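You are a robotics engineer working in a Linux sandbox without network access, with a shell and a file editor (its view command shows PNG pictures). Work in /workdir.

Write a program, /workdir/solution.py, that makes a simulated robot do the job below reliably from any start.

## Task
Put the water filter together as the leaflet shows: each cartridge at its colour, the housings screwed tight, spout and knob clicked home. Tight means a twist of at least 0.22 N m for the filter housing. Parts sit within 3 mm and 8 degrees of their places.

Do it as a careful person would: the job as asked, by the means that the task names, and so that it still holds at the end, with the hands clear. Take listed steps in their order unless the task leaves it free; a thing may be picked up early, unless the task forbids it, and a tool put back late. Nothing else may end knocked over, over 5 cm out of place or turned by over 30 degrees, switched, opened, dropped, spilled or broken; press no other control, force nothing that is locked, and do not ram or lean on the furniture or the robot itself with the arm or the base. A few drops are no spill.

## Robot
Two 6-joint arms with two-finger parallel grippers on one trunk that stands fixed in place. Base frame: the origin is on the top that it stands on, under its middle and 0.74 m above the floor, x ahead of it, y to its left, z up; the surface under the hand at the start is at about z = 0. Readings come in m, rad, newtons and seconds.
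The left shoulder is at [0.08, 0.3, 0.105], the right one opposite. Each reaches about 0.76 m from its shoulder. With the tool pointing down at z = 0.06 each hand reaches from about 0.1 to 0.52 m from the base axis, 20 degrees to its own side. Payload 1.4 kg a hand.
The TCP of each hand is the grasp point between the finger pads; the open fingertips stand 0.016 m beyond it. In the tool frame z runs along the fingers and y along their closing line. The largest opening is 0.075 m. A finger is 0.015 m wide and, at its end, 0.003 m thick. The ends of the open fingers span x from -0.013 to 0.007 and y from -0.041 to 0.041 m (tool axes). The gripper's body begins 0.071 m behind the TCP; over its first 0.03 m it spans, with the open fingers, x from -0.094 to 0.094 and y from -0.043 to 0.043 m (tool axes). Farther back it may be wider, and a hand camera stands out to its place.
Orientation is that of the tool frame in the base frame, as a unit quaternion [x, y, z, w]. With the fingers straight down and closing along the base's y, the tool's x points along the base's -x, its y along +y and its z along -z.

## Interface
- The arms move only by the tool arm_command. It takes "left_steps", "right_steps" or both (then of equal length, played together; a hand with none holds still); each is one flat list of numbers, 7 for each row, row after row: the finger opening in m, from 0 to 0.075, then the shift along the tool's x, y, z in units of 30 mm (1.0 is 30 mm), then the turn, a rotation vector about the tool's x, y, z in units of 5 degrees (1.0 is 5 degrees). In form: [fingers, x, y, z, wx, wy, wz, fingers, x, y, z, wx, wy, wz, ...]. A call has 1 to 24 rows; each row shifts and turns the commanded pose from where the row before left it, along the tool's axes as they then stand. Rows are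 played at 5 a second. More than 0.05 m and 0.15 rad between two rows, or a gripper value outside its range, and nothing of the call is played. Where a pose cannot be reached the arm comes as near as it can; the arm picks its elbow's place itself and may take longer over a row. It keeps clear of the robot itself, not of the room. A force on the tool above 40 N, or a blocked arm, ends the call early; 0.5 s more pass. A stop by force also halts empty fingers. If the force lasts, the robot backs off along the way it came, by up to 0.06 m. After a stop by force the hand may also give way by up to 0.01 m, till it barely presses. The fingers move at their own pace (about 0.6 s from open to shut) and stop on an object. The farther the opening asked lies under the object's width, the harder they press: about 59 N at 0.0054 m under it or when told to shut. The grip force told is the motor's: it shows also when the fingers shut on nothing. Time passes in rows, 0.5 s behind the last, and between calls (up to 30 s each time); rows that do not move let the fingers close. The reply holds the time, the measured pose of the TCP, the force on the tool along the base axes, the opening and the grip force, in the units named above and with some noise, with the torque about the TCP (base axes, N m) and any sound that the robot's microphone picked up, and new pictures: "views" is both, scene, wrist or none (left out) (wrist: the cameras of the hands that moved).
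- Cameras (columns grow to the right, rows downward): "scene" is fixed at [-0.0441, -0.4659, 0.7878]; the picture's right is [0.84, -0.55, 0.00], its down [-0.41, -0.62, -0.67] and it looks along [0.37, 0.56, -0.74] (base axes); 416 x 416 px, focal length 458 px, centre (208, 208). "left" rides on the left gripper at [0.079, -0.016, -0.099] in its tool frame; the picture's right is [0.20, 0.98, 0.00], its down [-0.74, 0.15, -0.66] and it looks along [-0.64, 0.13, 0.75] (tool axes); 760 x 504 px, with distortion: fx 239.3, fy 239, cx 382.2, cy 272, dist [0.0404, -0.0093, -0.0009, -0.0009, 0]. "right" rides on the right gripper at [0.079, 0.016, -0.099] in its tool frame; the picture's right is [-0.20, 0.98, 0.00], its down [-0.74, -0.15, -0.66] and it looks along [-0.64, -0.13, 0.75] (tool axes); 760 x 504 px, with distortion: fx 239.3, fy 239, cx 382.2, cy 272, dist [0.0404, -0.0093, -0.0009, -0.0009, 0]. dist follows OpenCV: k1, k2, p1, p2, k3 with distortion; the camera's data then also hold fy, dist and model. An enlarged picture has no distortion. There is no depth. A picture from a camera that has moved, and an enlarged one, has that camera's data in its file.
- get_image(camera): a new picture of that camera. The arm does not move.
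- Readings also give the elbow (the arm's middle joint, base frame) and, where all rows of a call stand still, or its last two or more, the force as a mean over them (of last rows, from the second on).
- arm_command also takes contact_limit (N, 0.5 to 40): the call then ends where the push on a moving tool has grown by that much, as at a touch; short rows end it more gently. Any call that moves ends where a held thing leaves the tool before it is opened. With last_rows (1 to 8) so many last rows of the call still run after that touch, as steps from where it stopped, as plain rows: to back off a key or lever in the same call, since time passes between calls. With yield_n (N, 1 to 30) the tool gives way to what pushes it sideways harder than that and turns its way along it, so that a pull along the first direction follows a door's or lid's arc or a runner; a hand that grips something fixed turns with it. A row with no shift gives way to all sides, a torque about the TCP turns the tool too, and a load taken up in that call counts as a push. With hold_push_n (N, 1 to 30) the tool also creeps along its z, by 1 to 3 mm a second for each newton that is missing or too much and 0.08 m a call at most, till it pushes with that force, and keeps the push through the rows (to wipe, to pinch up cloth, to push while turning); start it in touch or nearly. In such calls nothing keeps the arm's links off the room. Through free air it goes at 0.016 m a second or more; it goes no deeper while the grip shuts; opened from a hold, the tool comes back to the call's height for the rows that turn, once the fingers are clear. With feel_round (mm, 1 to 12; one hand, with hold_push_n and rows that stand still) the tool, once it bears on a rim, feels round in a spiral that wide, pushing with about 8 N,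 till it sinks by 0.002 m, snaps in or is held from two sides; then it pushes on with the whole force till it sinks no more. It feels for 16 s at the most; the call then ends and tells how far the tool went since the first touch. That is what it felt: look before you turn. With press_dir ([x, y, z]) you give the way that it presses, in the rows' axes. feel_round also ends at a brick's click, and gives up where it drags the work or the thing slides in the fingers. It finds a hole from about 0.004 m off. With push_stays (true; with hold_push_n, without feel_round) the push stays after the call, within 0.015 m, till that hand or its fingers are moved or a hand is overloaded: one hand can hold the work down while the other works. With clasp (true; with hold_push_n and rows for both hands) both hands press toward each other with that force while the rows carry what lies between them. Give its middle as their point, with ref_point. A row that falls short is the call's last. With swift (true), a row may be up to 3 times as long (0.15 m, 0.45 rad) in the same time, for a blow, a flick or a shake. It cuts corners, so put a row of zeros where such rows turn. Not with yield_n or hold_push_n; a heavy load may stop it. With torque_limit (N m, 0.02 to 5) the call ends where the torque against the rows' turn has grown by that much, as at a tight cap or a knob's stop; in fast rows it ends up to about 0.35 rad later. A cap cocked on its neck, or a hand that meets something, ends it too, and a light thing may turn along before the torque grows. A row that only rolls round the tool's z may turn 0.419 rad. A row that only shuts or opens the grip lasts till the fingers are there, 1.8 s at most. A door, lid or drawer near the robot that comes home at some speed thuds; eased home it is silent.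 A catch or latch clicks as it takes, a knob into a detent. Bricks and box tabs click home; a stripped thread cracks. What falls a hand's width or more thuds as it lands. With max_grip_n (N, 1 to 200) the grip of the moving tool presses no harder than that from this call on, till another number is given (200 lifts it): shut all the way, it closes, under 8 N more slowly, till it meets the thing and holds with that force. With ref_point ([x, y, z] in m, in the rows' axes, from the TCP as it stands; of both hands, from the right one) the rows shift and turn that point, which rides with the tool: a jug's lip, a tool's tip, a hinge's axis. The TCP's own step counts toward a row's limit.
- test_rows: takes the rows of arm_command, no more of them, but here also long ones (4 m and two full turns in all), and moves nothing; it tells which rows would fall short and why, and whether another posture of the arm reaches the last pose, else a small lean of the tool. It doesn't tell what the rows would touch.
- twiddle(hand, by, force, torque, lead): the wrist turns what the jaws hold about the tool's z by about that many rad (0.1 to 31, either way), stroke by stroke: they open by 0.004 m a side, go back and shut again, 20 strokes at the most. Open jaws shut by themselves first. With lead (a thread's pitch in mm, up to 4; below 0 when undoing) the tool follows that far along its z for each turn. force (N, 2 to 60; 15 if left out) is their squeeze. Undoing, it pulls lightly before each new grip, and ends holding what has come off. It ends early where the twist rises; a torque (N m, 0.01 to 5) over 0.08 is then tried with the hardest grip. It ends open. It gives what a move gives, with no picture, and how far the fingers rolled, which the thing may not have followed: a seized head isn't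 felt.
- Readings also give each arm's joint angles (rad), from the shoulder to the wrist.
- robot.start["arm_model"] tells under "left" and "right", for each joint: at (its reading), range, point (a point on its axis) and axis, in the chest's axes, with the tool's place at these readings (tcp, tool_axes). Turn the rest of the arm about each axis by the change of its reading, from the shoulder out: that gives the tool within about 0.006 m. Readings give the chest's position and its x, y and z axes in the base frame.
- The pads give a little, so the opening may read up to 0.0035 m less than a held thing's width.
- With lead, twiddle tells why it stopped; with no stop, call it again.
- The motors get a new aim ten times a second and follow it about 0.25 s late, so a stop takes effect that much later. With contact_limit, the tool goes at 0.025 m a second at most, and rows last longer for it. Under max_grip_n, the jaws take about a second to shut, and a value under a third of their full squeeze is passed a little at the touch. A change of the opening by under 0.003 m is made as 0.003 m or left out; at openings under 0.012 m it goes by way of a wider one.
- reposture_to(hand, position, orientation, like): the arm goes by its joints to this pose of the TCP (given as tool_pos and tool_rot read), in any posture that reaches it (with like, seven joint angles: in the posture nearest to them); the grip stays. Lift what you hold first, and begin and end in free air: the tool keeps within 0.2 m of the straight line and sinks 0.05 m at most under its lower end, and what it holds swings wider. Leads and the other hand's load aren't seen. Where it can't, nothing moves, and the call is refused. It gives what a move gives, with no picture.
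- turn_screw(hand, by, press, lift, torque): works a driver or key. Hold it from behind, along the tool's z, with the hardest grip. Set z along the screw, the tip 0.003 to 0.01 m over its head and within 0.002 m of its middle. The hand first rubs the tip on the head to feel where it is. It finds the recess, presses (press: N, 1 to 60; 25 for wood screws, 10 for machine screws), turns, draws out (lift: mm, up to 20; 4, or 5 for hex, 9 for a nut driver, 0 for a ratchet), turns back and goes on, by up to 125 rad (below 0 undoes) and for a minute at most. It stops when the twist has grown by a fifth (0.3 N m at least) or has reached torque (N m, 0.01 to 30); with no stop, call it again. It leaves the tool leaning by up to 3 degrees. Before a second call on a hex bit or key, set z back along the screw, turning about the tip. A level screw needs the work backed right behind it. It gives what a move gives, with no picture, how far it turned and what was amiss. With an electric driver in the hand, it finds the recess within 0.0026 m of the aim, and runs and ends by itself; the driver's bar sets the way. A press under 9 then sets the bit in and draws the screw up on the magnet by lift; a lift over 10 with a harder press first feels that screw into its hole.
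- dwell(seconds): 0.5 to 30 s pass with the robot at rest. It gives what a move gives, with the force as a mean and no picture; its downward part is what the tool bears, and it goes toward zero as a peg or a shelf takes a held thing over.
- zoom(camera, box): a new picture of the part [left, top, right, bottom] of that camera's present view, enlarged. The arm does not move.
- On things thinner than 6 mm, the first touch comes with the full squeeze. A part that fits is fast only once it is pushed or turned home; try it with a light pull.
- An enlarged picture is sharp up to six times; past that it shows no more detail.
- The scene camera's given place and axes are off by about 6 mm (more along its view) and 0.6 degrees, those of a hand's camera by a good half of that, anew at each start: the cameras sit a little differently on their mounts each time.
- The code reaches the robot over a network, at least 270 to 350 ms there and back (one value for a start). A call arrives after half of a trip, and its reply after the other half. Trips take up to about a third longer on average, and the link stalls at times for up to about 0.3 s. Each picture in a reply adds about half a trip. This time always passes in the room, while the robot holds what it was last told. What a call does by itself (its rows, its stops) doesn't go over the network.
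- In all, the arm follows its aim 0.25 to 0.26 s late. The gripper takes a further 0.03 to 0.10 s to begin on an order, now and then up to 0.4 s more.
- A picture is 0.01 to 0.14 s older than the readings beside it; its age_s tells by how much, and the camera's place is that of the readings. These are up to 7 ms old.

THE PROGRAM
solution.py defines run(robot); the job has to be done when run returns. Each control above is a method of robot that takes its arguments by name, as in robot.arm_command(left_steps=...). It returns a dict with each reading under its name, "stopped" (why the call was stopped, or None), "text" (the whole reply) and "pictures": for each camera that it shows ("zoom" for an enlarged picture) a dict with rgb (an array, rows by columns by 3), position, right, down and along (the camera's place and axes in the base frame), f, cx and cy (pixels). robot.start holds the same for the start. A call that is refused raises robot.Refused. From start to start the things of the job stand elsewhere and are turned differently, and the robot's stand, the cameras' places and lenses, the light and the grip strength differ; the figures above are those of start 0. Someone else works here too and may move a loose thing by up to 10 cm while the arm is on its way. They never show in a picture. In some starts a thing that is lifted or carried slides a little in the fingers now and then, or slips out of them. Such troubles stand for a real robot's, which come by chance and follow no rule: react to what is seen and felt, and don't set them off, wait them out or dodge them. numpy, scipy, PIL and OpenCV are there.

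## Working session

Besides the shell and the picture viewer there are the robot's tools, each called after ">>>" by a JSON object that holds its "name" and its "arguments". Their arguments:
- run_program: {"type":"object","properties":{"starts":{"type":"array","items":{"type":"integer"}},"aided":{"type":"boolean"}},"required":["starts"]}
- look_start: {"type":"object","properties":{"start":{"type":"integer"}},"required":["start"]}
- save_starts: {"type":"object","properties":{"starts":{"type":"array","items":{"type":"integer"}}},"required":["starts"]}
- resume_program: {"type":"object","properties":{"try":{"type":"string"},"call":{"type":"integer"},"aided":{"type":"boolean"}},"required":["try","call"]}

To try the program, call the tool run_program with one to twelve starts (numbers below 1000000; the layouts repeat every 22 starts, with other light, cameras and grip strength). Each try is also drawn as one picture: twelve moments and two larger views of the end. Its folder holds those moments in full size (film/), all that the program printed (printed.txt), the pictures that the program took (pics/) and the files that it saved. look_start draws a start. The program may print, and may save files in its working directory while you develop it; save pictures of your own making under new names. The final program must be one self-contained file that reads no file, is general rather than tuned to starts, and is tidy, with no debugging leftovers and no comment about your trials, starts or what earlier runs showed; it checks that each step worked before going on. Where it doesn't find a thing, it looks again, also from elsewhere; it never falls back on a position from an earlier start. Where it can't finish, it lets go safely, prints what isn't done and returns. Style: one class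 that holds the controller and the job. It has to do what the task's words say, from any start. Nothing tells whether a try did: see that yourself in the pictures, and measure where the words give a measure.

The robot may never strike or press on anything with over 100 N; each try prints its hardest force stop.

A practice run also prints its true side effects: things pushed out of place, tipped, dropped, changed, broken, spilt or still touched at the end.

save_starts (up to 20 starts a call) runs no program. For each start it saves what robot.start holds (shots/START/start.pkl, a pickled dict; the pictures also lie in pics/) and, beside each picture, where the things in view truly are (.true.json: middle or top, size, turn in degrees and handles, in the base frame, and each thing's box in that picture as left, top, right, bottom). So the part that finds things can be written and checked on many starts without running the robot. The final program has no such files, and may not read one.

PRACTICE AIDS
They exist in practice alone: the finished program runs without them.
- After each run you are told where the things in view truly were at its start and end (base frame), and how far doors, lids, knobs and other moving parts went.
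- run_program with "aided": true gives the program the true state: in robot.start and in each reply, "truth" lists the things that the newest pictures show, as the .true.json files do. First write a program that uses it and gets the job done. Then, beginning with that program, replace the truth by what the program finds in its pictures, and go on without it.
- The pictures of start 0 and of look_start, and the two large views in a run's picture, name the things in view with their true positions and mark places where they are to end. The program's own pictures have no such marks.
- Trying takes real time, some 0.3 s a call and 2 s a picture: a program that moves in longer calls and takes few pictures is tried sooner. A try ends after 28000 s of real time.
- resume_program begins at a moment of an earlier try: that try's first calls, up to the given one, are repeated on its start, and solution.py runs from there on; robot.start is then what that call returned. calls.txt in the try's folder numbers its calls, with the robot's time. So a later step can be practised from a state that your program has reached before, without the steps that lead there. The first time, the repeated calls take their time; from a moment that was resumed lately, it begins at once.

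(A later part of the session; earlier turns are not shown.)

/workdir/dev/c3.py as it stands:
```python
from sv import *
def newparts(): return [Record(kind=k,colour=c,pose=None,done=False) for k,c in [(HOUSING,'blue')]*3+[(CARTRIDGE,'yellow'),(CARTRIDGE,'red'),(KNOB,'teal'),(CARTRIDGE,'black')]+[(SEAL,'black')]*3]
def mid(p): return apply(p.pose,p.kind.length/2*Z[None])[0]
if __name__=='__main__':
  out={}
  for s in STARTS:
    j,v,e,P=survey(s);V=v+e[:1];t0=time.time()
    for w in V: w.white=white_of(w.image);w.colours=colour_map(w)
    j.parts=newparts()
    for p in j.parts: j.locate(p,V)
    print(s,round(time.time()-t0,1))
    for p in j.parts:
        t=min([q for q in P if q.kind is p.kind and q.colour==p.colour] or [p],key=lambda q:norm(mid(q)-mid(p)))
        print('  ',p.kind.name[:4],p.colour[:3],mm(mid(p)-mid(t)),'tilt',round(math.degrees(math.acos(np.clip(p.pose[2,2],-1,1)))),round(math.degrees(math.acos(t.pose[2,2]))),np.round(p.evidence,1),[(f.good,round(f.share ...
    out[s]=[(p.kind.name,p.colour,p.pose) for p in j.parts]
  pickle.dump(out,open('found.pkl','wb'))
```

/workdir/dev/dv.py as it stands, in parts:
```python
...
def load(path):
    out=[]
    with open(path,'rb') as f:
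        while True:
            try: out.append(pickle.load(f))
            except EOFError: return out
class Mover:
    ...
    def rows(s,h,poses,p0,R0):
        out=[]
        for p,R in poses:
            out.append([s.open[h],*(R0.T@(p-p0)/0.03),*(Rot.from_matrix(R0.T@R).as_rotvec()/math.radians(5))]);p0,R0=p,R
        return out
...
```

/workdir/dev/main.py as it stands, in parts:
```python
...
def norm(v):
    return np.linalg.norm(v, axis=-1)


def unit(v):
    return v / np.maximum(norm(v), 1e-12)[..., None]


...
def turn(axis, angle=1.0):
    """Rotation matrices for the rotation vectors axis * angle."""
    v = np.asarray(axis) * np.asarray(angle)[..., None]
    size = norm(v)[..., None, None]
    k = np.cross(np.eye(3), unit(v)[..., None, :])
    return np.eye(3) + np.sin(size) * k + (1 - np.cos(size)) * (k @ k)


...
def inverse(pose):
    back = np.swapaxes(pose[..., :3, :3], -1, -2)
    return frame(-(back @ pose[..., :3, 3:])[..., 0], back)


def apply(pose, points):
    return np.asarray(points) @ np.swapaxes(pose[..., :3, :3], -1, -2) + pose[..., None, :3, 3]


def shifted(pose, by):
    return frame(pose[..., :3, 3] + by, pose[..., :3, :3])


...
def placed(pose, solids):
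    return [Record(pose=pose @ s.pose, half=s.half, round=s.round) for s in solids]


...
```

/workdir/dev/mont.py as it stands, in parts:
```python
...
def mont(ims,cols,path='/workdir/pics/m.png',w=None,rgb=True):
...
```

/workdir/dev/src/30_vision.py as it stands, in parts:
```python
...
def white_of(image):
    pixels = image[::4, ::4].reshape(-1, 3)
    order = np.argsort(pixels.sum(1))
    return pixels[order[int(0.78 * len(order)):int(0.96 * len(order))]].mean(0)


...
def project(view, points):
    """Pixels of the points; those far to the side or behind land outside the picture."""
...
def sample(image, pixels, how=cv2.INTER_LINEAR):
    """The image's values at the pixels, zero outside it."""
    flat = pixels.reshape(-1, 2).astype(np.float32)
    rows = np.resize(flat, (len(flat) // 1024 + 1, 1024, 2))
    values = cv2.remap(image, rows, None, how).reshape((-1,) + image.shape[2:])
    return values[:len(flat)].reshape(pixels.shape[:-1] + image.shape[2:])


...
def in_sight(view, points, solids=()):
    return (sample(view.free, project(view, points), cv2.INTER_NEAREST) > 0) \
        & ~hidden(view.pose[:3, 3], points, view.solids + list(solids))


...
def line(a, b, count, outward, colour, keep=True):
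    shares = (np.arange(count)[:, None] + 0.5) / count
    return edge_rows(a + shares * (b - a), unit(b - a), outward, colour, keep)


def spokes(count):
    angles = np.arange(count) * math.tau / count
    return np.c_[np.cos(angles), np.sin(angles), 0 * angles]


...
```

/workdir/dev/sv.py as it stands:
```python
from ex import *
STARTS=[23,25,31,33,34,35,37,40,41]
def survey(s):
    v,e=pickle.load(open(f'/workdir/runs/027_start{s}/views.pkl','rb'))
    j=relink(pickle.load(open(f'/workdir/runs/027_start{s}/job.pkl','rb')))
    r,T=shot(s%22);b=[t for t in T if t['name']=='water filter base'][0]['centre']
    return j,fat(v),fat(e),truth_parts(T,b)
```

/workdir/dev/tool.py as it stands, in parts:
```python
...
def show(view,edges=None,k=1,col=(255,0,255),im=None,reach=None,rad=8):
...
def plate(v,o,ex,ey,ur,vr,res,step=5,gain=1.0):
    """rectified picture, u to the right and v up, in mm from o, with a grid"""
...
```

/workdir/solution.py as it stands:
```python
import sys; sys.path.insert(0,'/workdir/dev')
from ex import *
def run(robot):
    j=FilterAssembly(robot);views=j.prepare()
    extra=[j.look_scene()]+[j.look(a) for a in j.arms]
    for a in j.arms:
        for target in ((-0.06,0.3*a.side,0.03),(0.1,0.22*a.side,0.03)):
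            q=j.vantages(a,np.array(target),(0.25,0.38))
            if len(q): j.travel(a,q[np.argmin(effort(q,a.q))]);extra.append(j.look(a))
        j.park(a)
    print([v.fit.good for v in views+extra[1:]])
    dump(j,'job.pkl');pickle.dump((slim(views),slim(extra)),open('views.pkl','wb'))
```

View /workdir/pics/m.png

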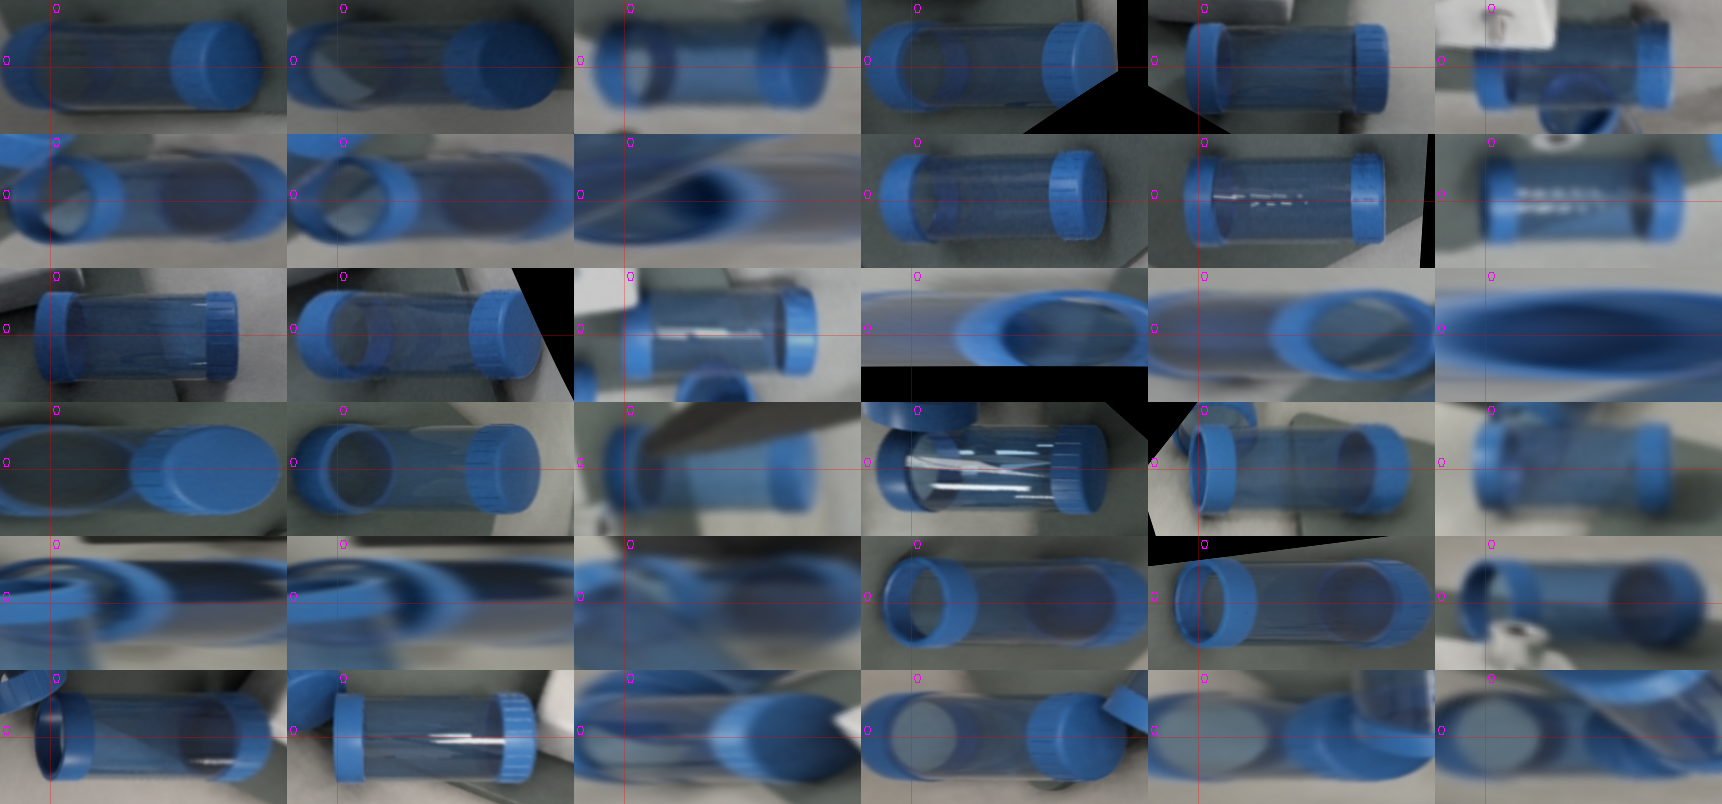

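```bash
cd /workdir/runs; ls 021_start8 023_start8; for r in 021 023 026; do echo == $r; cat ${r}_start8/solution.py 2>/dev/null; cut -c1-210 ${r}_start8/printed.txt | tail -42; done
```

```text
021_start8:
calls.txt
film
film.png
job.pkl
log.pkl
pics
printed.txt
solution.py
views.pkl

023_start8:
calls.txt
film
film.png
job.pkl
log.pkl
pics
printed.txt
solution.py
views.pkl
== 021
import sys; sys.path.insert(0,'/workdir/dev')
from ex import *
def run(robot):
    robot=Log(robot);j=restore(robot,'/workdir/runs/017_start8/job.pkl');L,R=j.arms
    for a in j.arms: j.forget_aim(a)
    try:
        part=j.parts[8];part.pose=frame(NECKS[1]+0.0135*Z)
        j.park(R);arm=L;arm.opening=0.068
        T=lambda psi,z:frame(NECKS[1]*[1,1,0]+z*Z,turn(Z,-0.62+psi)@tool_axes(0,0.24))@frame((-0.001,0,0))
        z=0.162
        j.travel(arm,readings_for(arm,j.backed(T(1.05,z),0.035))[0]);j.look(arm)
        j.straight(arm,T(1.05,z),0.005);j.settle(arm,T(1.05,z));st(j,arm,'at')
        for k in range(12):
            j.grip(arm,0,10,4)
            out=[]
            for a,b in ((1.05,0.35),(0.35,-0.35),(-0.35,-1.05)):
                psi=np.linspace(a,b,7)[1:];path=readings_for(arm,T(psi,z),np.sign(readings_for(arm,T(b,z))[0]-arm.q))[0]
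                j.play(arm,path,load=0);out.append((j.reply['left_ft_torque'][2],round(twist(j,arm)[5],2),mm(tool_pose(arm)[:3,3]-T(b,z)[:3,3]).tolist()))
            print(k,out,j.reply['left_finger_force'],j.reply['stopped'] or '');tr(j,'filter housing',(0.28,0.133))
            if abs(out[-1][0])>0.25: break
            z-=0.0008
            j.grip(arm,0.066,200,2);j.play(arm,readings_for(arm,T(np.linspace(-1.05,1.05,17)[1:],z))[0]);j.settle(arm,T(1.05,z),0.001)
    finally: finish(j)
at [  0.6  38.5 162.4] w 68.2 g 0.1 F [-3.0, 0.8, -3.0] 
0 [(0.06, np.float64(-0.07), [-0.4, -0.1, -0.7]), (0.1, np.float64(-0.22), [-0.0, 0.2, -1.2]), (0.03, np.float64(-0.2), [0.6, 0.7, -1.4])] 7.7 
   TRUE {'name': 'filter housing', 'centre': [0.28, 0.133, 0.114], 'yaw': 150.0, 'tilt': 0, 'foot_top_z': [0.058, 0.17]}
1 [(0.09, np.float64(-0.11), [-0.8, 0.1, -0.5]), (0.07, np.float64(-0.1), [-0.2, 0.5, -0.9]), (0.08, np.float64(-0.15), [0.5, 0.6, -0.9])] 12.7 
   TRUE {'name': 'filter housing', 'centre': [0.28, 0.133, 0.113], 'yaw': 30.0, 'tilt': 0, 'foot_top_z': [0.057, 0.169]}
2 [(0.09, np.float64(-0.21), [1.0, -0.6, -0.7]), (0.06, np.float64(-0.16), [0.8, -1.0, -1.1]), (0.09, np.float64(-0.15), [0.2, -1.3, -1.6])] 14.2 
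   TRUE {'name': 'filter housing', 'centre': [0.28, 0.133, 0.112], 'yaw': -89.0, 'tilt': 0, 'foot_top_z': [0.056, 0.168]}
3 [(0.07, np.float64(-0.19), [0.4, -0.9, 0.6]), (0.05, np.float64(-0.16), [0.3, -0.8, 0.2]), (0.08, np.float64(-0.23), [0.3, -0.7, -0.2])] 13.1 
   TRUE {'name': 'filter housing', 'centre': [0.28, 0.133, 0.111], 'yaw': 151.0, 'tilt': 0, 'foot_top_z': [0.055, 0.167]}
4 [(0.09, np.float64(-0.13), [-1.6, 0.7, 1.5]), (0.08, np.float64(-0.16), [-1.1, 1.3, 1.2]), (0.06, np.float64(-0.24), [0.4, 1.6, 0.9])] 10.8 
   TRUE {'name': 'filter housing', 'centre': [0.28, 0.133, 0.11], 'yaw': 32.0, 'tilt': 0, 'foot_top_z': [0.054, 0.166]}
5 [(0.08, np.float64(-0.22), [0.2, -0.2, -0.5]), (0.1, np.float64(-0.22), [0.4, -0.3, -0.9]), (0.04, np.float64(-0.2), [0.3, -0.5, -1.4])] 11.8 
   TRUE {'name': 'filter housing', 'centre': [0.28, 0.133, 0.109], 'yaw': -87.0, 'tilt': 0, 'foot_top_z': [0.053, 0.165]}
6 [(0.07, np.float64(-0.17), [0.2, -0.3, 0.6]), (0.08, np.float64(-0.27), [0.4, -0.4, 0.2]), (0.04, np.float64(-0.25), [0.2, -0.6, -0.3])] 11.7 
   TRUE {'name': 'filter housing', 'centre': [0.28, 0.133, 0.108], 'yaw': 153.0, 'tilt': 0, 'foot_top_z': [0.052, 0.164]}
7 [(0.05, np.float64(-0.2), [0.4, -0.4, -0.2]), (0.06, np.float64(-0.24), [0.3, -0.3, -0.5]), (0.07, np.float64(-0.26), [0.1, -0.8, -1.0])] 11.9 
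   TRUE {'name': 'filter housing', 'centre': [0.28, 0.133, 0.107], 'yaw': 34.0, 'tilt': 0, 'foot_top_z': [0.051, 0.163]}
8 [(0.05, np.float64(-0.17), [-0.1, -0.2, -0.9]), (0.1, np.float64(-0.24), [0.1, -0.2, -1.0]), (0.07, np.float64(-0.26), [0.2, 0.1, -1.5])] 9.4 
   TRUE {'name': 'filter housing', 'centre': [0.28, 0.133, 0.106], 'yaw': -85.0, 'tilt': 0, 'foot_top_z': [0.05, 0.162]}
9 [(0.25, np.float64(-0.33), [-1.8, 0.3, 0.9]), (0.4, np.float64(-0.47), [-1.3, 1.9, 0.5]), (0.4, np.float64(-0.64), [0.5, 3.1, -0.1])] 10.5 
   TRUE {'name': 'filter housing', 'centre': [0.28, 0.133, 0.106], 'yaw': -99.0, 'tilt': 0, 'foot_top_z': [0.05, 0.162]}
== 023
import sys; sys.path.insert(0,'/workdir/dev')
from ex import *
def run(robot):
    robot=Log(robot);j=restore(robot,'/workdir/runs/021_start8/job.pkl');L,R=j.arms
    try:
        j.parts[8].pose=frame(NECKS[1]+0.004*Z)
        release(j,L,0.07,0.04)
        j.parts.append(Record(kind=HOUSING,colour='blue',pose=frame(NECKS[2]+0.004*Z),done=True))
        part=j.parts[10];seat=frame(STEM)
        arm,g,g2=plan(j,part,seat,only=lambda h,t:abs(t)<20)
        take(j,arm,part,g,40)
        inhand(j,arm,'knob')
        j.travel(arm,readings_for(arm,shifted(seat@g2,0.035*Z))[0]);inhand(j,arm,'over')
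        to(j,arm,STEM+0.019*Z);inhand(j,arm,'19');to(j,arm,STEM+0.016*Z)
        to(j,arm,STEM+0.008*Z,settle=False,load=0)
        press(j,arm,[1,3,6,9,12,16,20,25],0.001)
        snap(j,arm,around(part),part,'down')
        release(j,arm,0.04,0.03);part.pose=seat;v,z=snap(j,arm,around(part),part,'up');VIEWS.append(('up','knob',seat,v,z))
    finally: finish(j)
plan 0.57 left [ 0.013  -0.2618]
refit 44 16 0.47 [-1.7  0.2 -0.6 -0.2 -0.   0. ]
err [-0.5 -0.3 -0.5  1.4 -0.3  0.4] [ 0.1 -0.2  0.3 -0.7  0.2  0. ]
shut [217.1 -27.9  30.3] w 25.1 g 37.8 F [-2.3, 1.3, 0.6] 
lift [215.5 -26.3  52.2] w 25.1 g 37.9 F [0.0, -0.6, -2.1] 
inhand 37 12 0.52 [-0.6  0.2 -0.9  3.5  2.2  1. ]
inhand 53 12 0.52 [ 0.3 -0.2  0.   0.5 -1.6  0.1]
   part [ -25.4 -114.    63.4] [-1.9  2.1]  [ -27.6 -115.1   83.6] w 25.1 g 37.6 F [1.5, -3.9, 0.9] 
inhand 44 12 0.52 [ 0.2 -0.1 -0.  -1.9  1.7 -0.5]
   part [ -25.7 -113.1   61.9] [-1.6 -3.8]  [ -27.9 -114.5   82. ] w 25.1 g 37.6 F [0.1, 0.1, -1.2] 
   part [ -25.6 -113.2   56.8] [-2.5 -0.5]  [ -27.9 -114.5   76.9] w 25.1 g 37.3 F [-0.7, -0.2, 1.3] 
1 part [ -25.8 -112.5   54.9] [-1.5 -4.2] F [0.66, 0.61, 0.49] [0.04, -0.01, -0.02] 
3 part [ -25.6 -112.8   53.5] [-0.2 -1.5] F [0.32, -1.1, 5.21] [0.05, 0.02, 0.03] 
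6 part [ -26.3 -113.4   53. ] [1.2 0.9] F [0.7, -2.88, 9.36] [0.08, 0.06, 0.0] 
9 part [ -26.9 -113.1   52.1] [-1.4  2.3] F [0.65, -2.8, 12.96] [0.08, 0.05, 0.0] 
12 part [ -26.9 -113.3   51.4] [-1.4  2.3] F [0.1, -0.2, 14.38] [0.09, 0.06, -0.03] 
16 part [ -27.2 -113.7   50. ] [0.9 2.6] F [0.05, 0.83, 17.58] [0.26, 0.18, 0.03]  heard: snap
20 part [ -27.5 -112.6   48.5] [3.3 1.3] F [0.43, -1.47, 22.88] [0.2, 0.12, 0.0] 
25 part [ -28.4 -112.3   47.2] [4.7 3.7] F [0.14, -1.74, 27.59] [0.27, -0.01, -0.01] 
relaxed [ -25.3 -112.9   52.8] [-10.7   7.1]
== 026
import sys; sys.path.insert(0,'/workdir/dev')
from ex import *
def run(robot):
    robot=Log(robot);j=restore(robot,'/workdir/runs/025_start8/job.pkl');L,R=j.arms
    try:
        arm=R;part=R.held;j.follow_hand(R)
        q=j.vantages(L,SOCKET+0.04*Z,(0.17,0.3));eye=(tool_pose(L,q)@L.mount)[:,:3,3];d=unit(eye-SOCKET-0.04*Z)
        ok=np.array([not hidden(e,SOCKET+np.array([[0,0,.03],[0,0,.1]]),j.occluders([part])+arm_solids(R)).any() for e in eye]);print(len(q),ok.sum())
        for want in (unit(np.array([-1,0,0.3])),unit(np.array([1,0.3,0.5]))):
            i=np.argmax(d@want-9*~ok);print(mm(eye[i]));j.travel(L,q[i])
            v,z=snap(j,L,around(part),None,'left');print(v.fit.good);VIEWS.append(('left','spout',part.pose,v,z))
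        to(j,arm,SOCKET+0.02*Z)
        to(j,arm,SOCKET+0.009*Z,settle=False,load=0)
        press(j,arm,[1,2,4,6,9,12,15,18,22,26],0.001)
        v,z=snap(j,L,around(part),None,'down');VIEWS.append(('down','spout',part.pose,v,z))
        release(j,arm,0.04,0.05);part.pose=frame(SOCKET,turn(Z,-math.pi/2));v,z=snap(j,arm,around(part),None,'up');VIEWS.append(('up','spout',part.pose,v,z))
        j.park(R);v,z=snap(j,L,around(part),None,'end');VIEWS.append(('end','spout',part.pose,v,z))
        j.park(L);v=j.look_scene();z=j.zoom(v,around(part));VIEWS.append(('scene','spout',part.pose,v,z));PICS.append(show(z)[:276])
    finally: finish(j)
32 23
[-224.4 -117.4  185.4]
73
[137.8  92.6 227.5]
47
   part [  21.  -137.3   65.5] [-0.2 -1.5]  [  21.  -136.5  175.1] w 7.8 g 58.2 F [-0.2, -0.5, -3.5] 
   part [  20.3 -137.    54.7] [1.2 0.2]  [  20.4 -136.   164.3] w 7.8 g 58.2 F [3.3, 0.1, 1.4] 
1 part [  19.2 -137.4   53.2] [3.5 3.3] F [1.64, 0.26, 1.2] [0.09, 0.04, 0.06] 
2 part [  19.3 -137.5   50.6] [4.9 4.7] F [0.96, 0.66, 2.91] [0.04, -0.07, -0.03] 
4 part [  19.3 -137.8   50. ] [2.9 4.7] F [2.1, 1.36, 7.89] [-0.11, -0.09, -0.01] 
6 part [  19.3 -137.9   49.6] [0.8 6.1] F [1.59, 0.76, 9.34] [-0.07, 0.01, -0.02] 
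9 part [  19.7 -138.4   48.9] [-1.9  6.1] F [1.31, 0.73, 12.31] [-0.19, 0.07, 0.01] 
12 part [  19.4 -138.7   48.5] [-0.9  7.8] F [1.7, 0.74, 15.52] [-0.14, 0.09, 0.01] 
15 part [  18.9 -140.    47.9] [ 0.8 12.3] F [0.76, 0.74, 17.47] [-0.14, 0.06, -0.02] 
18 part [  17.7 -141.4   46.4] [ 2.5 13.2] F [0.93, 0.59, 20.09] [-0.14, 0.05, 0.01] 
22 part [  16.4 -141.5   42.8] [ 8.4 16.4] F [1.06, 1.43, 24.05] [-0.12, 0.06, 0.05]  heard: snap
26 part [  16.6 -141.8   40.5] [ 7.7 19.2] F [1.92, 0.49, 29.01] [-0.16, 0.06, 0.05] 
relaxed [  20.6 -135.1   49.1] [-12.3 -10.1]
```

```bash
cd /workdir/dev; cat > c5.py <<'E'
from c3 import *
F=pickle.load(open('found.pkl','rb'))
def capness(pose,view):
    eye=apply(inverse(pose),view.pose[None,:3,3])[0];near=unit(eye*[1,1,0]);ring=0.0265*(turn(Z,np.array([-.5,0,.5]))@near)
    out=[]
    for end,way in((0,1),(0.112,-1)):
        pts=apply(pose,np.vstack([ring+(end+way*0.007)*Z,ring+(end+way*0.0172)*Z,0.012*spokes(3)+end*Z]))
        l=np.log(sample(view.image,project(view,pts))/view.white+0.02).reshape(3,3,3);seen=in_sight(view,pts).reshape(3,3).all(1)
        s=(l[...,2]-l[...,0]).mean(1);to=unit(eye-end*Z)
        out.append((s[0],s[0]-s[1] if seen[0] and seen[1] else np.nan,s[0]-s[2] if seen[0] and seen[2] and -way*to[2]>.25 else np.nan,view.focal[0]*.003*norm(to[:2])/norm(eye-end*Z)))
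    return np.array(out)
for s in STARTS:
    j,v,e,P=survey(s)
    for w in v: w.white=white_of(w.image)
    for n,c,pose in F[s][:3]:
        a=np.array([capness(pose,w) for w in v]);wt=np.minimum(a[:,:,3]/2,1)**2
        def m(i,k): 
            ok=~np.isnan(a[:,i,k]);return f'{np.average(a[ok,i,k],weights=wt[ok,i]):5.2f}±{a[ok,i,k].std():.2f}({ok.sum():2d})' if ok.any() else '      -       '
        print(s,'band',m(0,1),m(1,1),' face',m(0,2),m(1,2))
E
python c5.py
cat > c6.py <<'E'
from c3 import *
ims=[]
for s,i in zip(STARTS,[2,8,14,10,3,12,9,11,9]):
    j,v,e,P=survey(s);w=(v+e)[i];w.white=white_of(w.image)
    light=np.log(w.image.mean(-1)/w.white.mean()+.05).astype(np.float32);k=cv2.getStructuringElement(cv2.MORPH_ELLIPSE,(17,17))
    top=cv2.morphologyEx(light,cv2.MORPH_TOPHAT,k);bl=cv2.morphologyEx(light,cv2.MORPH_BLACKHAT,k)
    c=abs(light-cv2.medianBlur(np.clip(light*60+200,0,255).astype(np.uint8),31)/60+200/60);c=cv2.dilate(c,np.ones((3,3)))
    p=project(w,np.array([.15,-.18,.09]));x,y=np.clip(p.astype(int)-[110,110],0,np.array(light.shape[::-1])-220)
    ims+=[show(w)[y:y+220,x:x+220],np.clip(np.dstack([top,top*0,bl])*600,0,255).astype(np.uint8)[y:y+220,x:x+220],np.clip(c*700,0,255).astype(np.uint8)[y:y+220,x:x+220]]
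mont(ims,9,w=200)
E
python c6.py
```

```text
23 band  0.15±0.13(12)  0.18±0.06( 9)  face       -        -0.04±0.12( 8)
23 band  0.18±0.10(12)  0.16±0.06( 8)  face       -         0.20±0.08( 4)
23 band  0.57±0.19( 6) -0.26±0.06( 5)  face  0.37±0.25( 5)       -       
25 band  0.28±0.08(12)  0.05±0.07(12)  face -0.04±0.00( 1)  0.05±0.09( 2)
25 band  0.21±0.10(13)  0.03±0.10( 7)  face  0.02±0.00( 1)  0.21±0.00( 1)
25 band -0.07±0.03( 5)  0.23±0.05( 7)  face       -         0.19±0.30( 6)
31 band  0.16±0.13( 8)  0.08±0.05(11)  face       -         0.16±0.18(12)
31 band  0.24±0.16(10)  0.09±0.06( 9)  face       -        -0.05±0.08( 5)
31 band  0.08±0.10( 8)  0.06±0.06( 6)  face       -         0.14±0.13( 5)
33 band  0.33±0.13(11)  0.10±0.04( 8)  face       -         0.24±0.10( 8)
33 band  0.29±0.22( 5)  0.07±0.04( 9)  face       -         0.04±0.00( 1)
33 band  0.25±0.05( 4) -0.29±0.04( 3)  face  0.05±0.17( 3)       -       
34 band  0.49±0.07( 9)  0.02±0.03( 7)  face  0.20±0.18( 6)       -       
34 band  0.47±0.17( 9)  0.02±0.10(11)  face  0.14±0.12( 5) -0.18±0.00( 1)
34 band  0.36±0.06( 5) -0.03±0.04( 4)  face       -              -       
35 band  0.27±0.14(11)  0.02±0.10( 8)  face       -        -0.04±0.07( 3)
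35 band  0.15±0.10( 9)  0.09±0.13( 8)  face       -        -0.01±0.06( 6)
35 band  0.43±0.03( 4) -0.08±0.08( 6)  face  0.40±0.13( 2)       -       
37 band  0.35±0.09(10)  0.09±0.03( 9)  face       -         0.17±0.07( 9)
37 band  0.07±0.23(11)  0.11±0.05( 9)  face       -         0.11±0.21( 8)
37 band -0.12±0.03( 5)  0.16±0.09( 5)  face       -        -0.02±0.09( 5)
40 band  0.36±0.05( 9)  0.09±0.04( 6)  face       -         0.26±0.08( 5)
40 band  0.37±0.05( 6) -0.39±0.07( 5)  face  0.44±0.09( 5)       -       
40 band  0.40±0.24( 4)  0.05±0.03( 4)  face -0.10±0.00( 1) -0.00±0.00( 1)
41 band  0.46±0.11(12) -0.13±0.10(11)  face  0.28±0.20(12)       -       
41 band  0.26±0.20( 6)  0.07±0.07( 9)  face -0.02±0.00( 1)  0.12±0.15( 4)
41 band  0.02±0.18( 6)  0.10±0.13( 6)  face       -         0.06±0.13( 5)
```

View /workdir/pics/m.png

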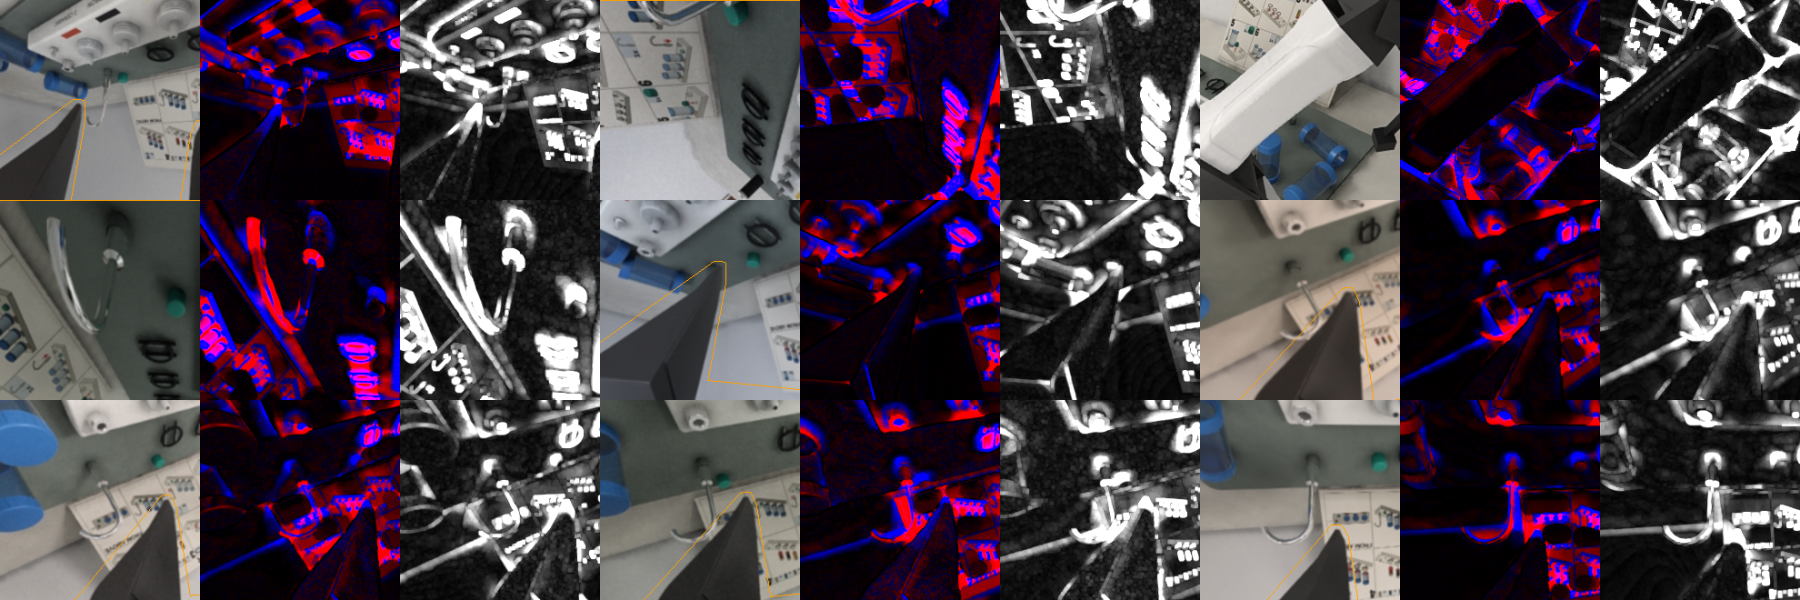

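```bash
cd /workdir/dev; cat > c5.py <<'E'
from c3 import *
F=pickle.load(open('found.pkl','rb'))
def capness(pose,view):
    eye=apply(inverse(pose),view.pose[None,:3,3])[0];ring=0.0265*(turn(Z,np.linspace(-.7,.7,5))@unit(eye*[1,1,0]))
    out=[]
    for end,way in((0,1),(0.112,-1)):
        zs=np.array([.011,.017,.023]);pts=apply(pose,(ring+(end+way*zs)[:,None,None]*Z).reshape(-1,3))
        l=np.log(sample(view.image,project(view,pts))+8).reshape(3,5,3);seen=in_sight(view,pts).all()
        d=np.median(norm(np.diff(l,axis=0)),axis=1);to=unit(eye-end*Z)
        f=apply(pose,np.vstack([0.008*spokes(4),0.019*spokes(8)])+end*Z);lf=np.log(sample(view.image,project(view,f))+8)
        out.append((0,(d[0]-d[1])/(d.sum()+.05) if seen else np.nan,norm(lf.std(0)) if in_sight(view,f).all() and -way*to[2]>.3 else np.nan,view.focal[0]*.003*norm(to[:2])/norm(eye-end*Z)))
    return np.array(out)
for s in STARTS:
    j,v,e,P=survey(s)
    for n,c,pose in F[s][:3]:
        a=np.array([capness(pose,w) for w in v]);wt=np.minimum(a[:,:,3]/2,1)**2
        def m(i,k): 
            ok=~np.isnan(a[:,i,k]);return f'{np.average(a[ok,i,k],weights=wt[ok,i]):5.2f}±{a[ok,i,k].std():.2f}({ok.sum():2d})' if ok.any() else '      -       '
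        print(s,'band',m(0,1),m(1,1),' face',m(0,2),m(1,2))
E
python c5.py
```

```text
23 band -0.21±0.19(12) -0.47±0.10( 9)  face       -         0.22±0.04( 8)
23 band -0.23±0.31(12) -0.54±0.09( 8)  face       -         0.12±0.03( 4)
23 band  0.34±0.20( 5) -0.20±0.29( 5)  face  0.42±0.13( 5)       -       
25 band  0.42±0.19(12) -0.75±0.05(12)  face  0.30±0.00( 1)  0.29±0.00( 1)
25 band  0.11±0.31(12) -0.72±0.16( 7)  face  0.52±0.00( 1)       -       
25 band -0.29±0.22( 4) -0.31±0.22( 6)  face       -         0.34±0.08( 5)
31 band -0.14±0.22( 8) -0.62±0.10(10)  face       -         0.12±0.07(12)
31 band  0.19±0.37(10) -0.61±0.17( 9)  face       -         0.20±0.01( 5)
31 band -0.18±0.25( 8) -0.56±0.26( 6)  face       -         0.16±0.02( 4)
33 band -0.11±0.22(11) -0.63±0.10( 8)  face       -         0.10±0.04( 7)
33 band  0.34±0.39( 5) -0.75±0.16( 9)  face       -              -       
33 band  0.17±0.19( 4)  0.21±0.05( 3)  face  0.38±0.09( 4)       -       
34 band  0.66±0.12( 9) -0.70±0.13( 7)  face  0.34±0.07( 5)       -       
34 band  0.62±0.34( 9) -0.60±0.27(10)  face  0.31±0.02( 5)       -       
34 band  0.32±0.30( 5) -0.73±0.07( 4)  face       -              -       
35 band  0.06±0.24(11) -0.53±0.10( 9)  face       -         0.31±0.03( 2)
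35 band -0.44±0.24( 9) -0.64±0.27( 8)  face       -         0.18±0.03( 6)
35 band  0.67±0.12( 3) -0.54±0.09( 5)  face  0.55±0.09( 2)       -       
37 band -0.07±0.11(10) -0.63±0.11( 9)  face       -         0.11±0.05(10)
37 band  0.10±0.24(10) -0.58±0.18( 9)  face       -         0.14±0.09( 7)
37 band -0.15±0.37( 5) -0.23±0.12( 5)  face       -         0.35±0.08( 5)
40 band -0.18±0.08( 9) -0.66±0.09( 5)  face       -         0.12±0.05( 5)
40 band  0.33±0.24( 6) -0.06±0.41( 5)  face  0.35±0.06( 5)       -       
40 band  0.70±0.41( 3) -0.59±0.41( 4)  face  0.27±0.00( 1)  0.04±0.00( 1)
41 band  0.57±0.13(11) -0.57±0.24(11)  face  0.34±0.13( 9)       -       
41 band  0.37±0.36( 6) -0.70±0.21( 8)  face  0.63±0.00( 1)  0.36±0.22( 4)
41 band -0.38±0.19( 6) -0.53±0.31( 6)  face       -         0.34±0.05( 5)
```

```bash
cd /workdir/dev; cat > c7.py <<'E'
from c3 import *
F=pickle.load(open('found.pkl','rb'));rows=[]
for s in STARTS:
    j,v,e,P=survey(s)
    for k,(n,c,pose) in enumerate(F[s][:3]):
        if (s,k) in((25,2),(40,2)): continue
        t=[p for p in P if p.kind is HOUSING and norm(mid(p)-apply(pose,.056*Z[None])[0])<.01][0]
        pose=shifted(pose,mid(t)-apply(pose,.056*Z[None])[0])
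        for w in v:
            eye=apply(inverse(pose),w.pose[None,:3,3])[0];ring=0.0265*(turn(Z,np.linspace(-.15,.15,3))@unit(eye*[1,1,0]))
            zs=np.arange(-.01,.122,.00025);pts=apply(pose,(ring+zs[:,None,None]*Z).reshape(-1,3))
            if norm(eye-.056*Z)<.33 and in_sight(w,pts[::50],[BASE]+[x for n2,c2,p2 in F[s][:3] if norm(p2[:3,3]-pose[:3,3])>.01 for x in placed(p2,HOUSING.solids)]).all():
                rows.append((unit(eye-.056*Z)[2],sample(w.image,project(w,pts)).reshape(-1,3,3).mean(1)*230/white_of(w.image),s,k))
rows.sort(key=lambda r:r[0]);im=np.repeat(np.clip([r[1] for r in rows],0,255).astype(np.uint8),9,0);im=cv2.resize(im,None,fx=2,fy=1)
for z in (0,14,20,92,98,112): cv2.line(im,((z+10)*8,0),((z+10)*8,len(im)),(255,0,0),1)
for i,r in enumerate(rows): cv2.putText(im,f'{r[0]:.2f} {r[2]}/{r[3]}',(450,i*9+8),0,.3,(255,255,0),1)
mont([im],1)
E
python c7.py
```

```text
(no output)
```

View /workdir/pics/m.png

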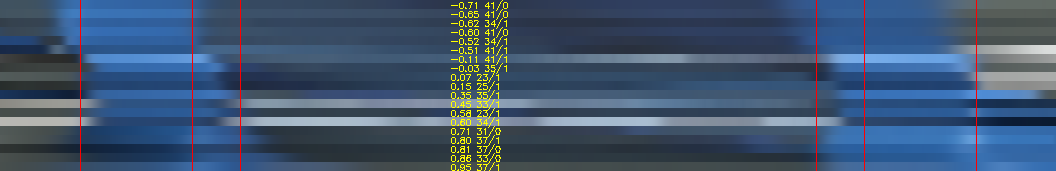

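```bash
cd /workdir/dev; cat > c8.py <<'E'
from c3 import *
F=pickle.load(open('found.pkl','rb'));ims=[]
for s in STARTS:
    j,v,e,P=survey(s)
    for k,(n,c,pose) in enumerate(F[s][:3]):
        sol=[BASE]+[x for n2,c2,p2 in F[s][:3] if norm(p2[:3,3]-pose[:3,3])>.01 for x in placed(p2,HOUSING.solids)];cand=[]
        for w in v+e:
            eye=apply(inverse(pose),w.pose[None,:3,3])[0]
            for end,way in((0,-1),(.112,1)):
                cs=way*unit(eye-end*Z)[2]
                if cs>.15 and in_sight(w,apply(pose,.02*spokes(6)+end*Z),sol).all(): cand.append((cs*w.focal[0]/norm(eye-end*Z)/1000,end,w,cs))
        cand.sort(key=lambda c:-c[0]);cand=[cand[i] for i in np.linspace(0,len(cand)-1,5).astype(int)] if cand else []
        for i in range(5):
            if i>=len(cand): ims.append(np.zeros((100,100,3),np.uint8));continue
            q,end,w,cs=cand[i];im=plate(w,apply(pose,end*Z[None])[0]+1e-9,pose[:3,0],pose[:3,1],(-30,30),(-30,30),.6,step=500,gain=230/white_of(w.image).mean())
            cv2.putText(im,f'{s}/{k} {"CAP" if end else "open"}',(2,96),0,.4,(255,255,0),1);cv2.putText(im,f'{cs:.1f}',(72,12),0,.4,(255,255,0),1);ims.append(im[:100,:100])
mont(ims,15)
E
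python c8.py
```

```text
(no output)
```

View /workdir/pics/m.png

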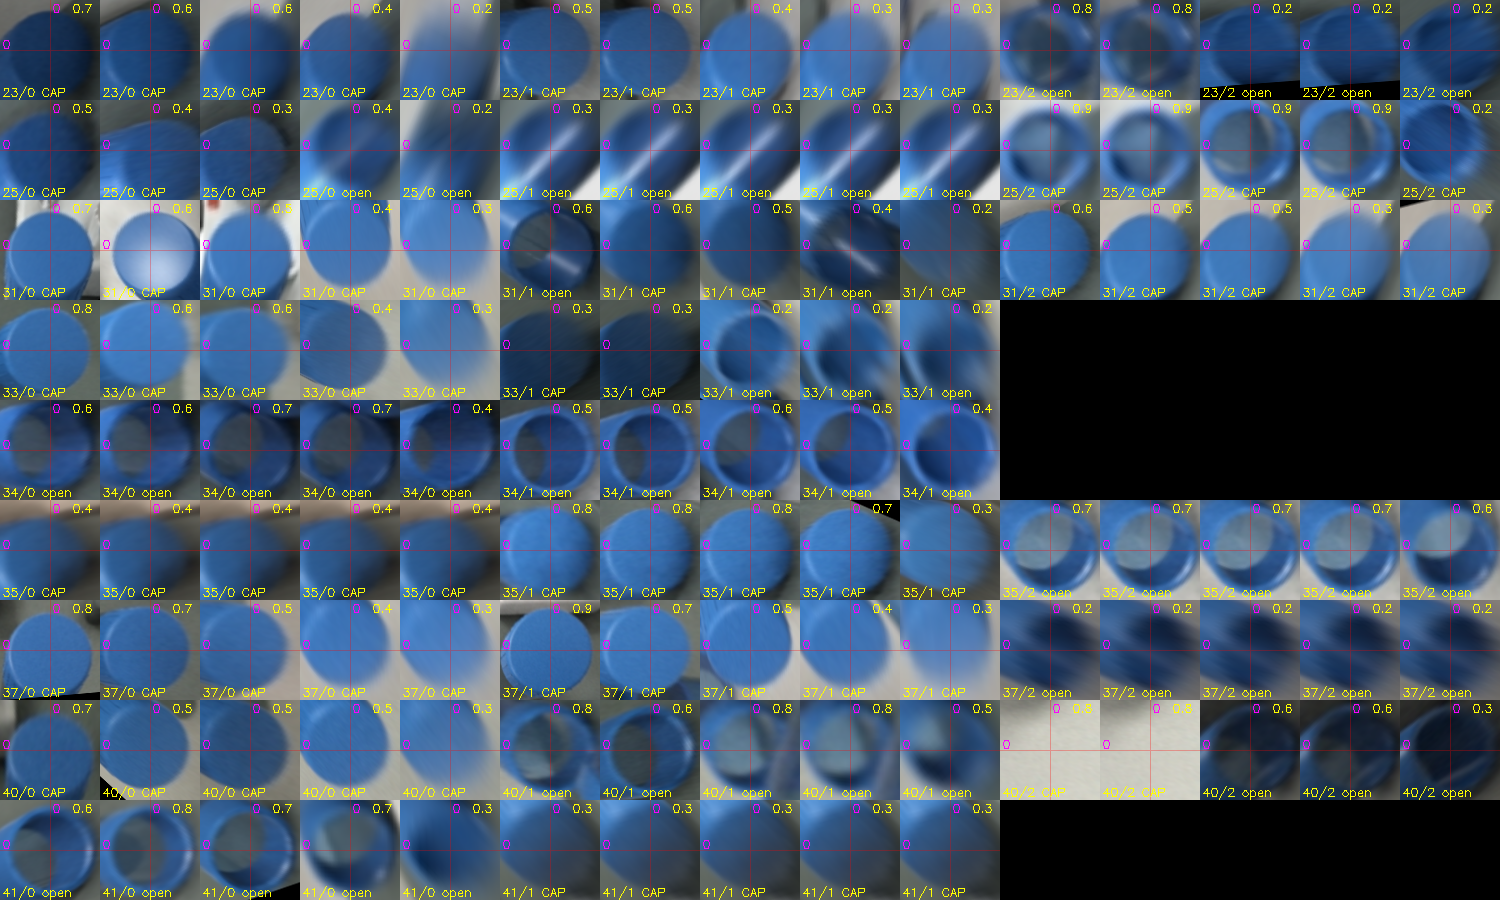

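```bash
cd /workdir/dev; cat > c9.py <<'E'
from c3 import *
F=pickle.load(open('found.pkl','rb'));A=[]
face=np.vstack([r*spokes(n) for r,n in((.005,4),(.01,8),(.015,12),(.02,16))]);x,y=face[:,0]*50,face[:,1]*50
B1=np.c_[x*0+1,x,y];B2=np.c_[B1,x*x,x*y,y*y]
for s in STARTS:
    j,v,e,P=survey(s)
    for k,(n,c,pose) in enumerate(F[s][:3]):
        if (s,k)==(40,2): continue
        sol=[BASE]+[x for n2,c2,p2 in F[s][:3] if norm(p2[:3,3]-pose[:3,3])>.01 for x in placed(p2,HOUSING.solids)]
        for w in v+e:
            eye=apply(inverse(pose),w.pose[None,:3,3])[0]
            for end,way in((0,-1),(.112,1)):
                cs=way*unit(eye-end*Z)[2];pts=apply(pose,face+end*Z)
                if cs>.3 and in_sight(w,pts,sol).all():
                    l=np.log(sample(w.image,project(w,pts))+10);r=[norm((l-B@np.linalg.lstsq(B,l,rcond=None)[0]).std(0)) for B in(B1,B2)]
                    A.append(((end>0)!=((s,k)==(25,2)),cs,cs*.046*w.focal[0]/norm(eye-end*Z),*r,s,k))
A=np.array(A)
for cap in(1,0):
    a=A[A[:,0]==cap];a=a[np.argsort(a[:,4])];print('cap' if cap else 'open',len(a),np.percentile(a[:,4],[10,50,90]));print((a[-14:] if cap else a[:12])[:,1:].round(3))
E
python c9.py
```

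```text
cap 79 [0.0227 0.0362 0.0554]
[[ 0.487 14.732  0.08   0.053 40.     0.   ]
 [ 0.528 11.121  0.082  0.054 31.     1.   ]
 [ 0.764 18.715  0.088  0.054 35.     1.   ]
 [ 0.703 18.374  0.082  0.054 23.     0.   ]
 [ 0.718 16.761  0.092  0.055 23.     0.   ]
 [ 0.484 11.954  0.106  0.055 37.     0.   ]
 [ 0.508 10.426  0.08   0.059 31.     1.   ]
 [ 0.569 25.484  0.125  0.064 31.     0.   ]
 [ 0.571 10.856  0.117  0.067 23.     0.   ]
 [ 0.369 10.938  0.116  0.067 31.     0.   ]
 [ 0.675 29.181  0.079  0.076 37.     1.   ]
 [ 0.439  7.101  0.153  0.077 23.     0.   ]
 [ 0.378 13.667  0.145  0.099 35.     0.   ]
 [ 0.362 12.948  0.158  0.108 25.     0.   ]]
open 32 [0.114  0.1671 0.2923]
[[ 0.469 17.525  0.197  0.098 41.     0.   ]
 [ 0.409 14.708  0.188  0.103 34.     0.   ]
 [ 0.483 16.608  0.218  0.111 34.     1.   ]
 [ 0.589 18.072  0.179  0.114 34.     1.   ]
 [ 0.497 18.567  0.199  0.114 34.     1.   ]
 [ 0.372  9.583  0.207  0.119 34.     1.   ]
 [ 0.522 20.251  0.218  0.121 41.     0.   ]
 [ 0.602 19.807  0.197  0.122 34.     0.   ]
 [ 0.467  9.856  0.211  0.132 41.     0.   ]
 [ 0.631 19.669  0.195  0.133 40.     1.   ]
 [ 0.846 16.682  0.25   0.137 23.     2.   ]
 [ 0.713 22.071  0.196  0.141 41.     0.   ]]
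```

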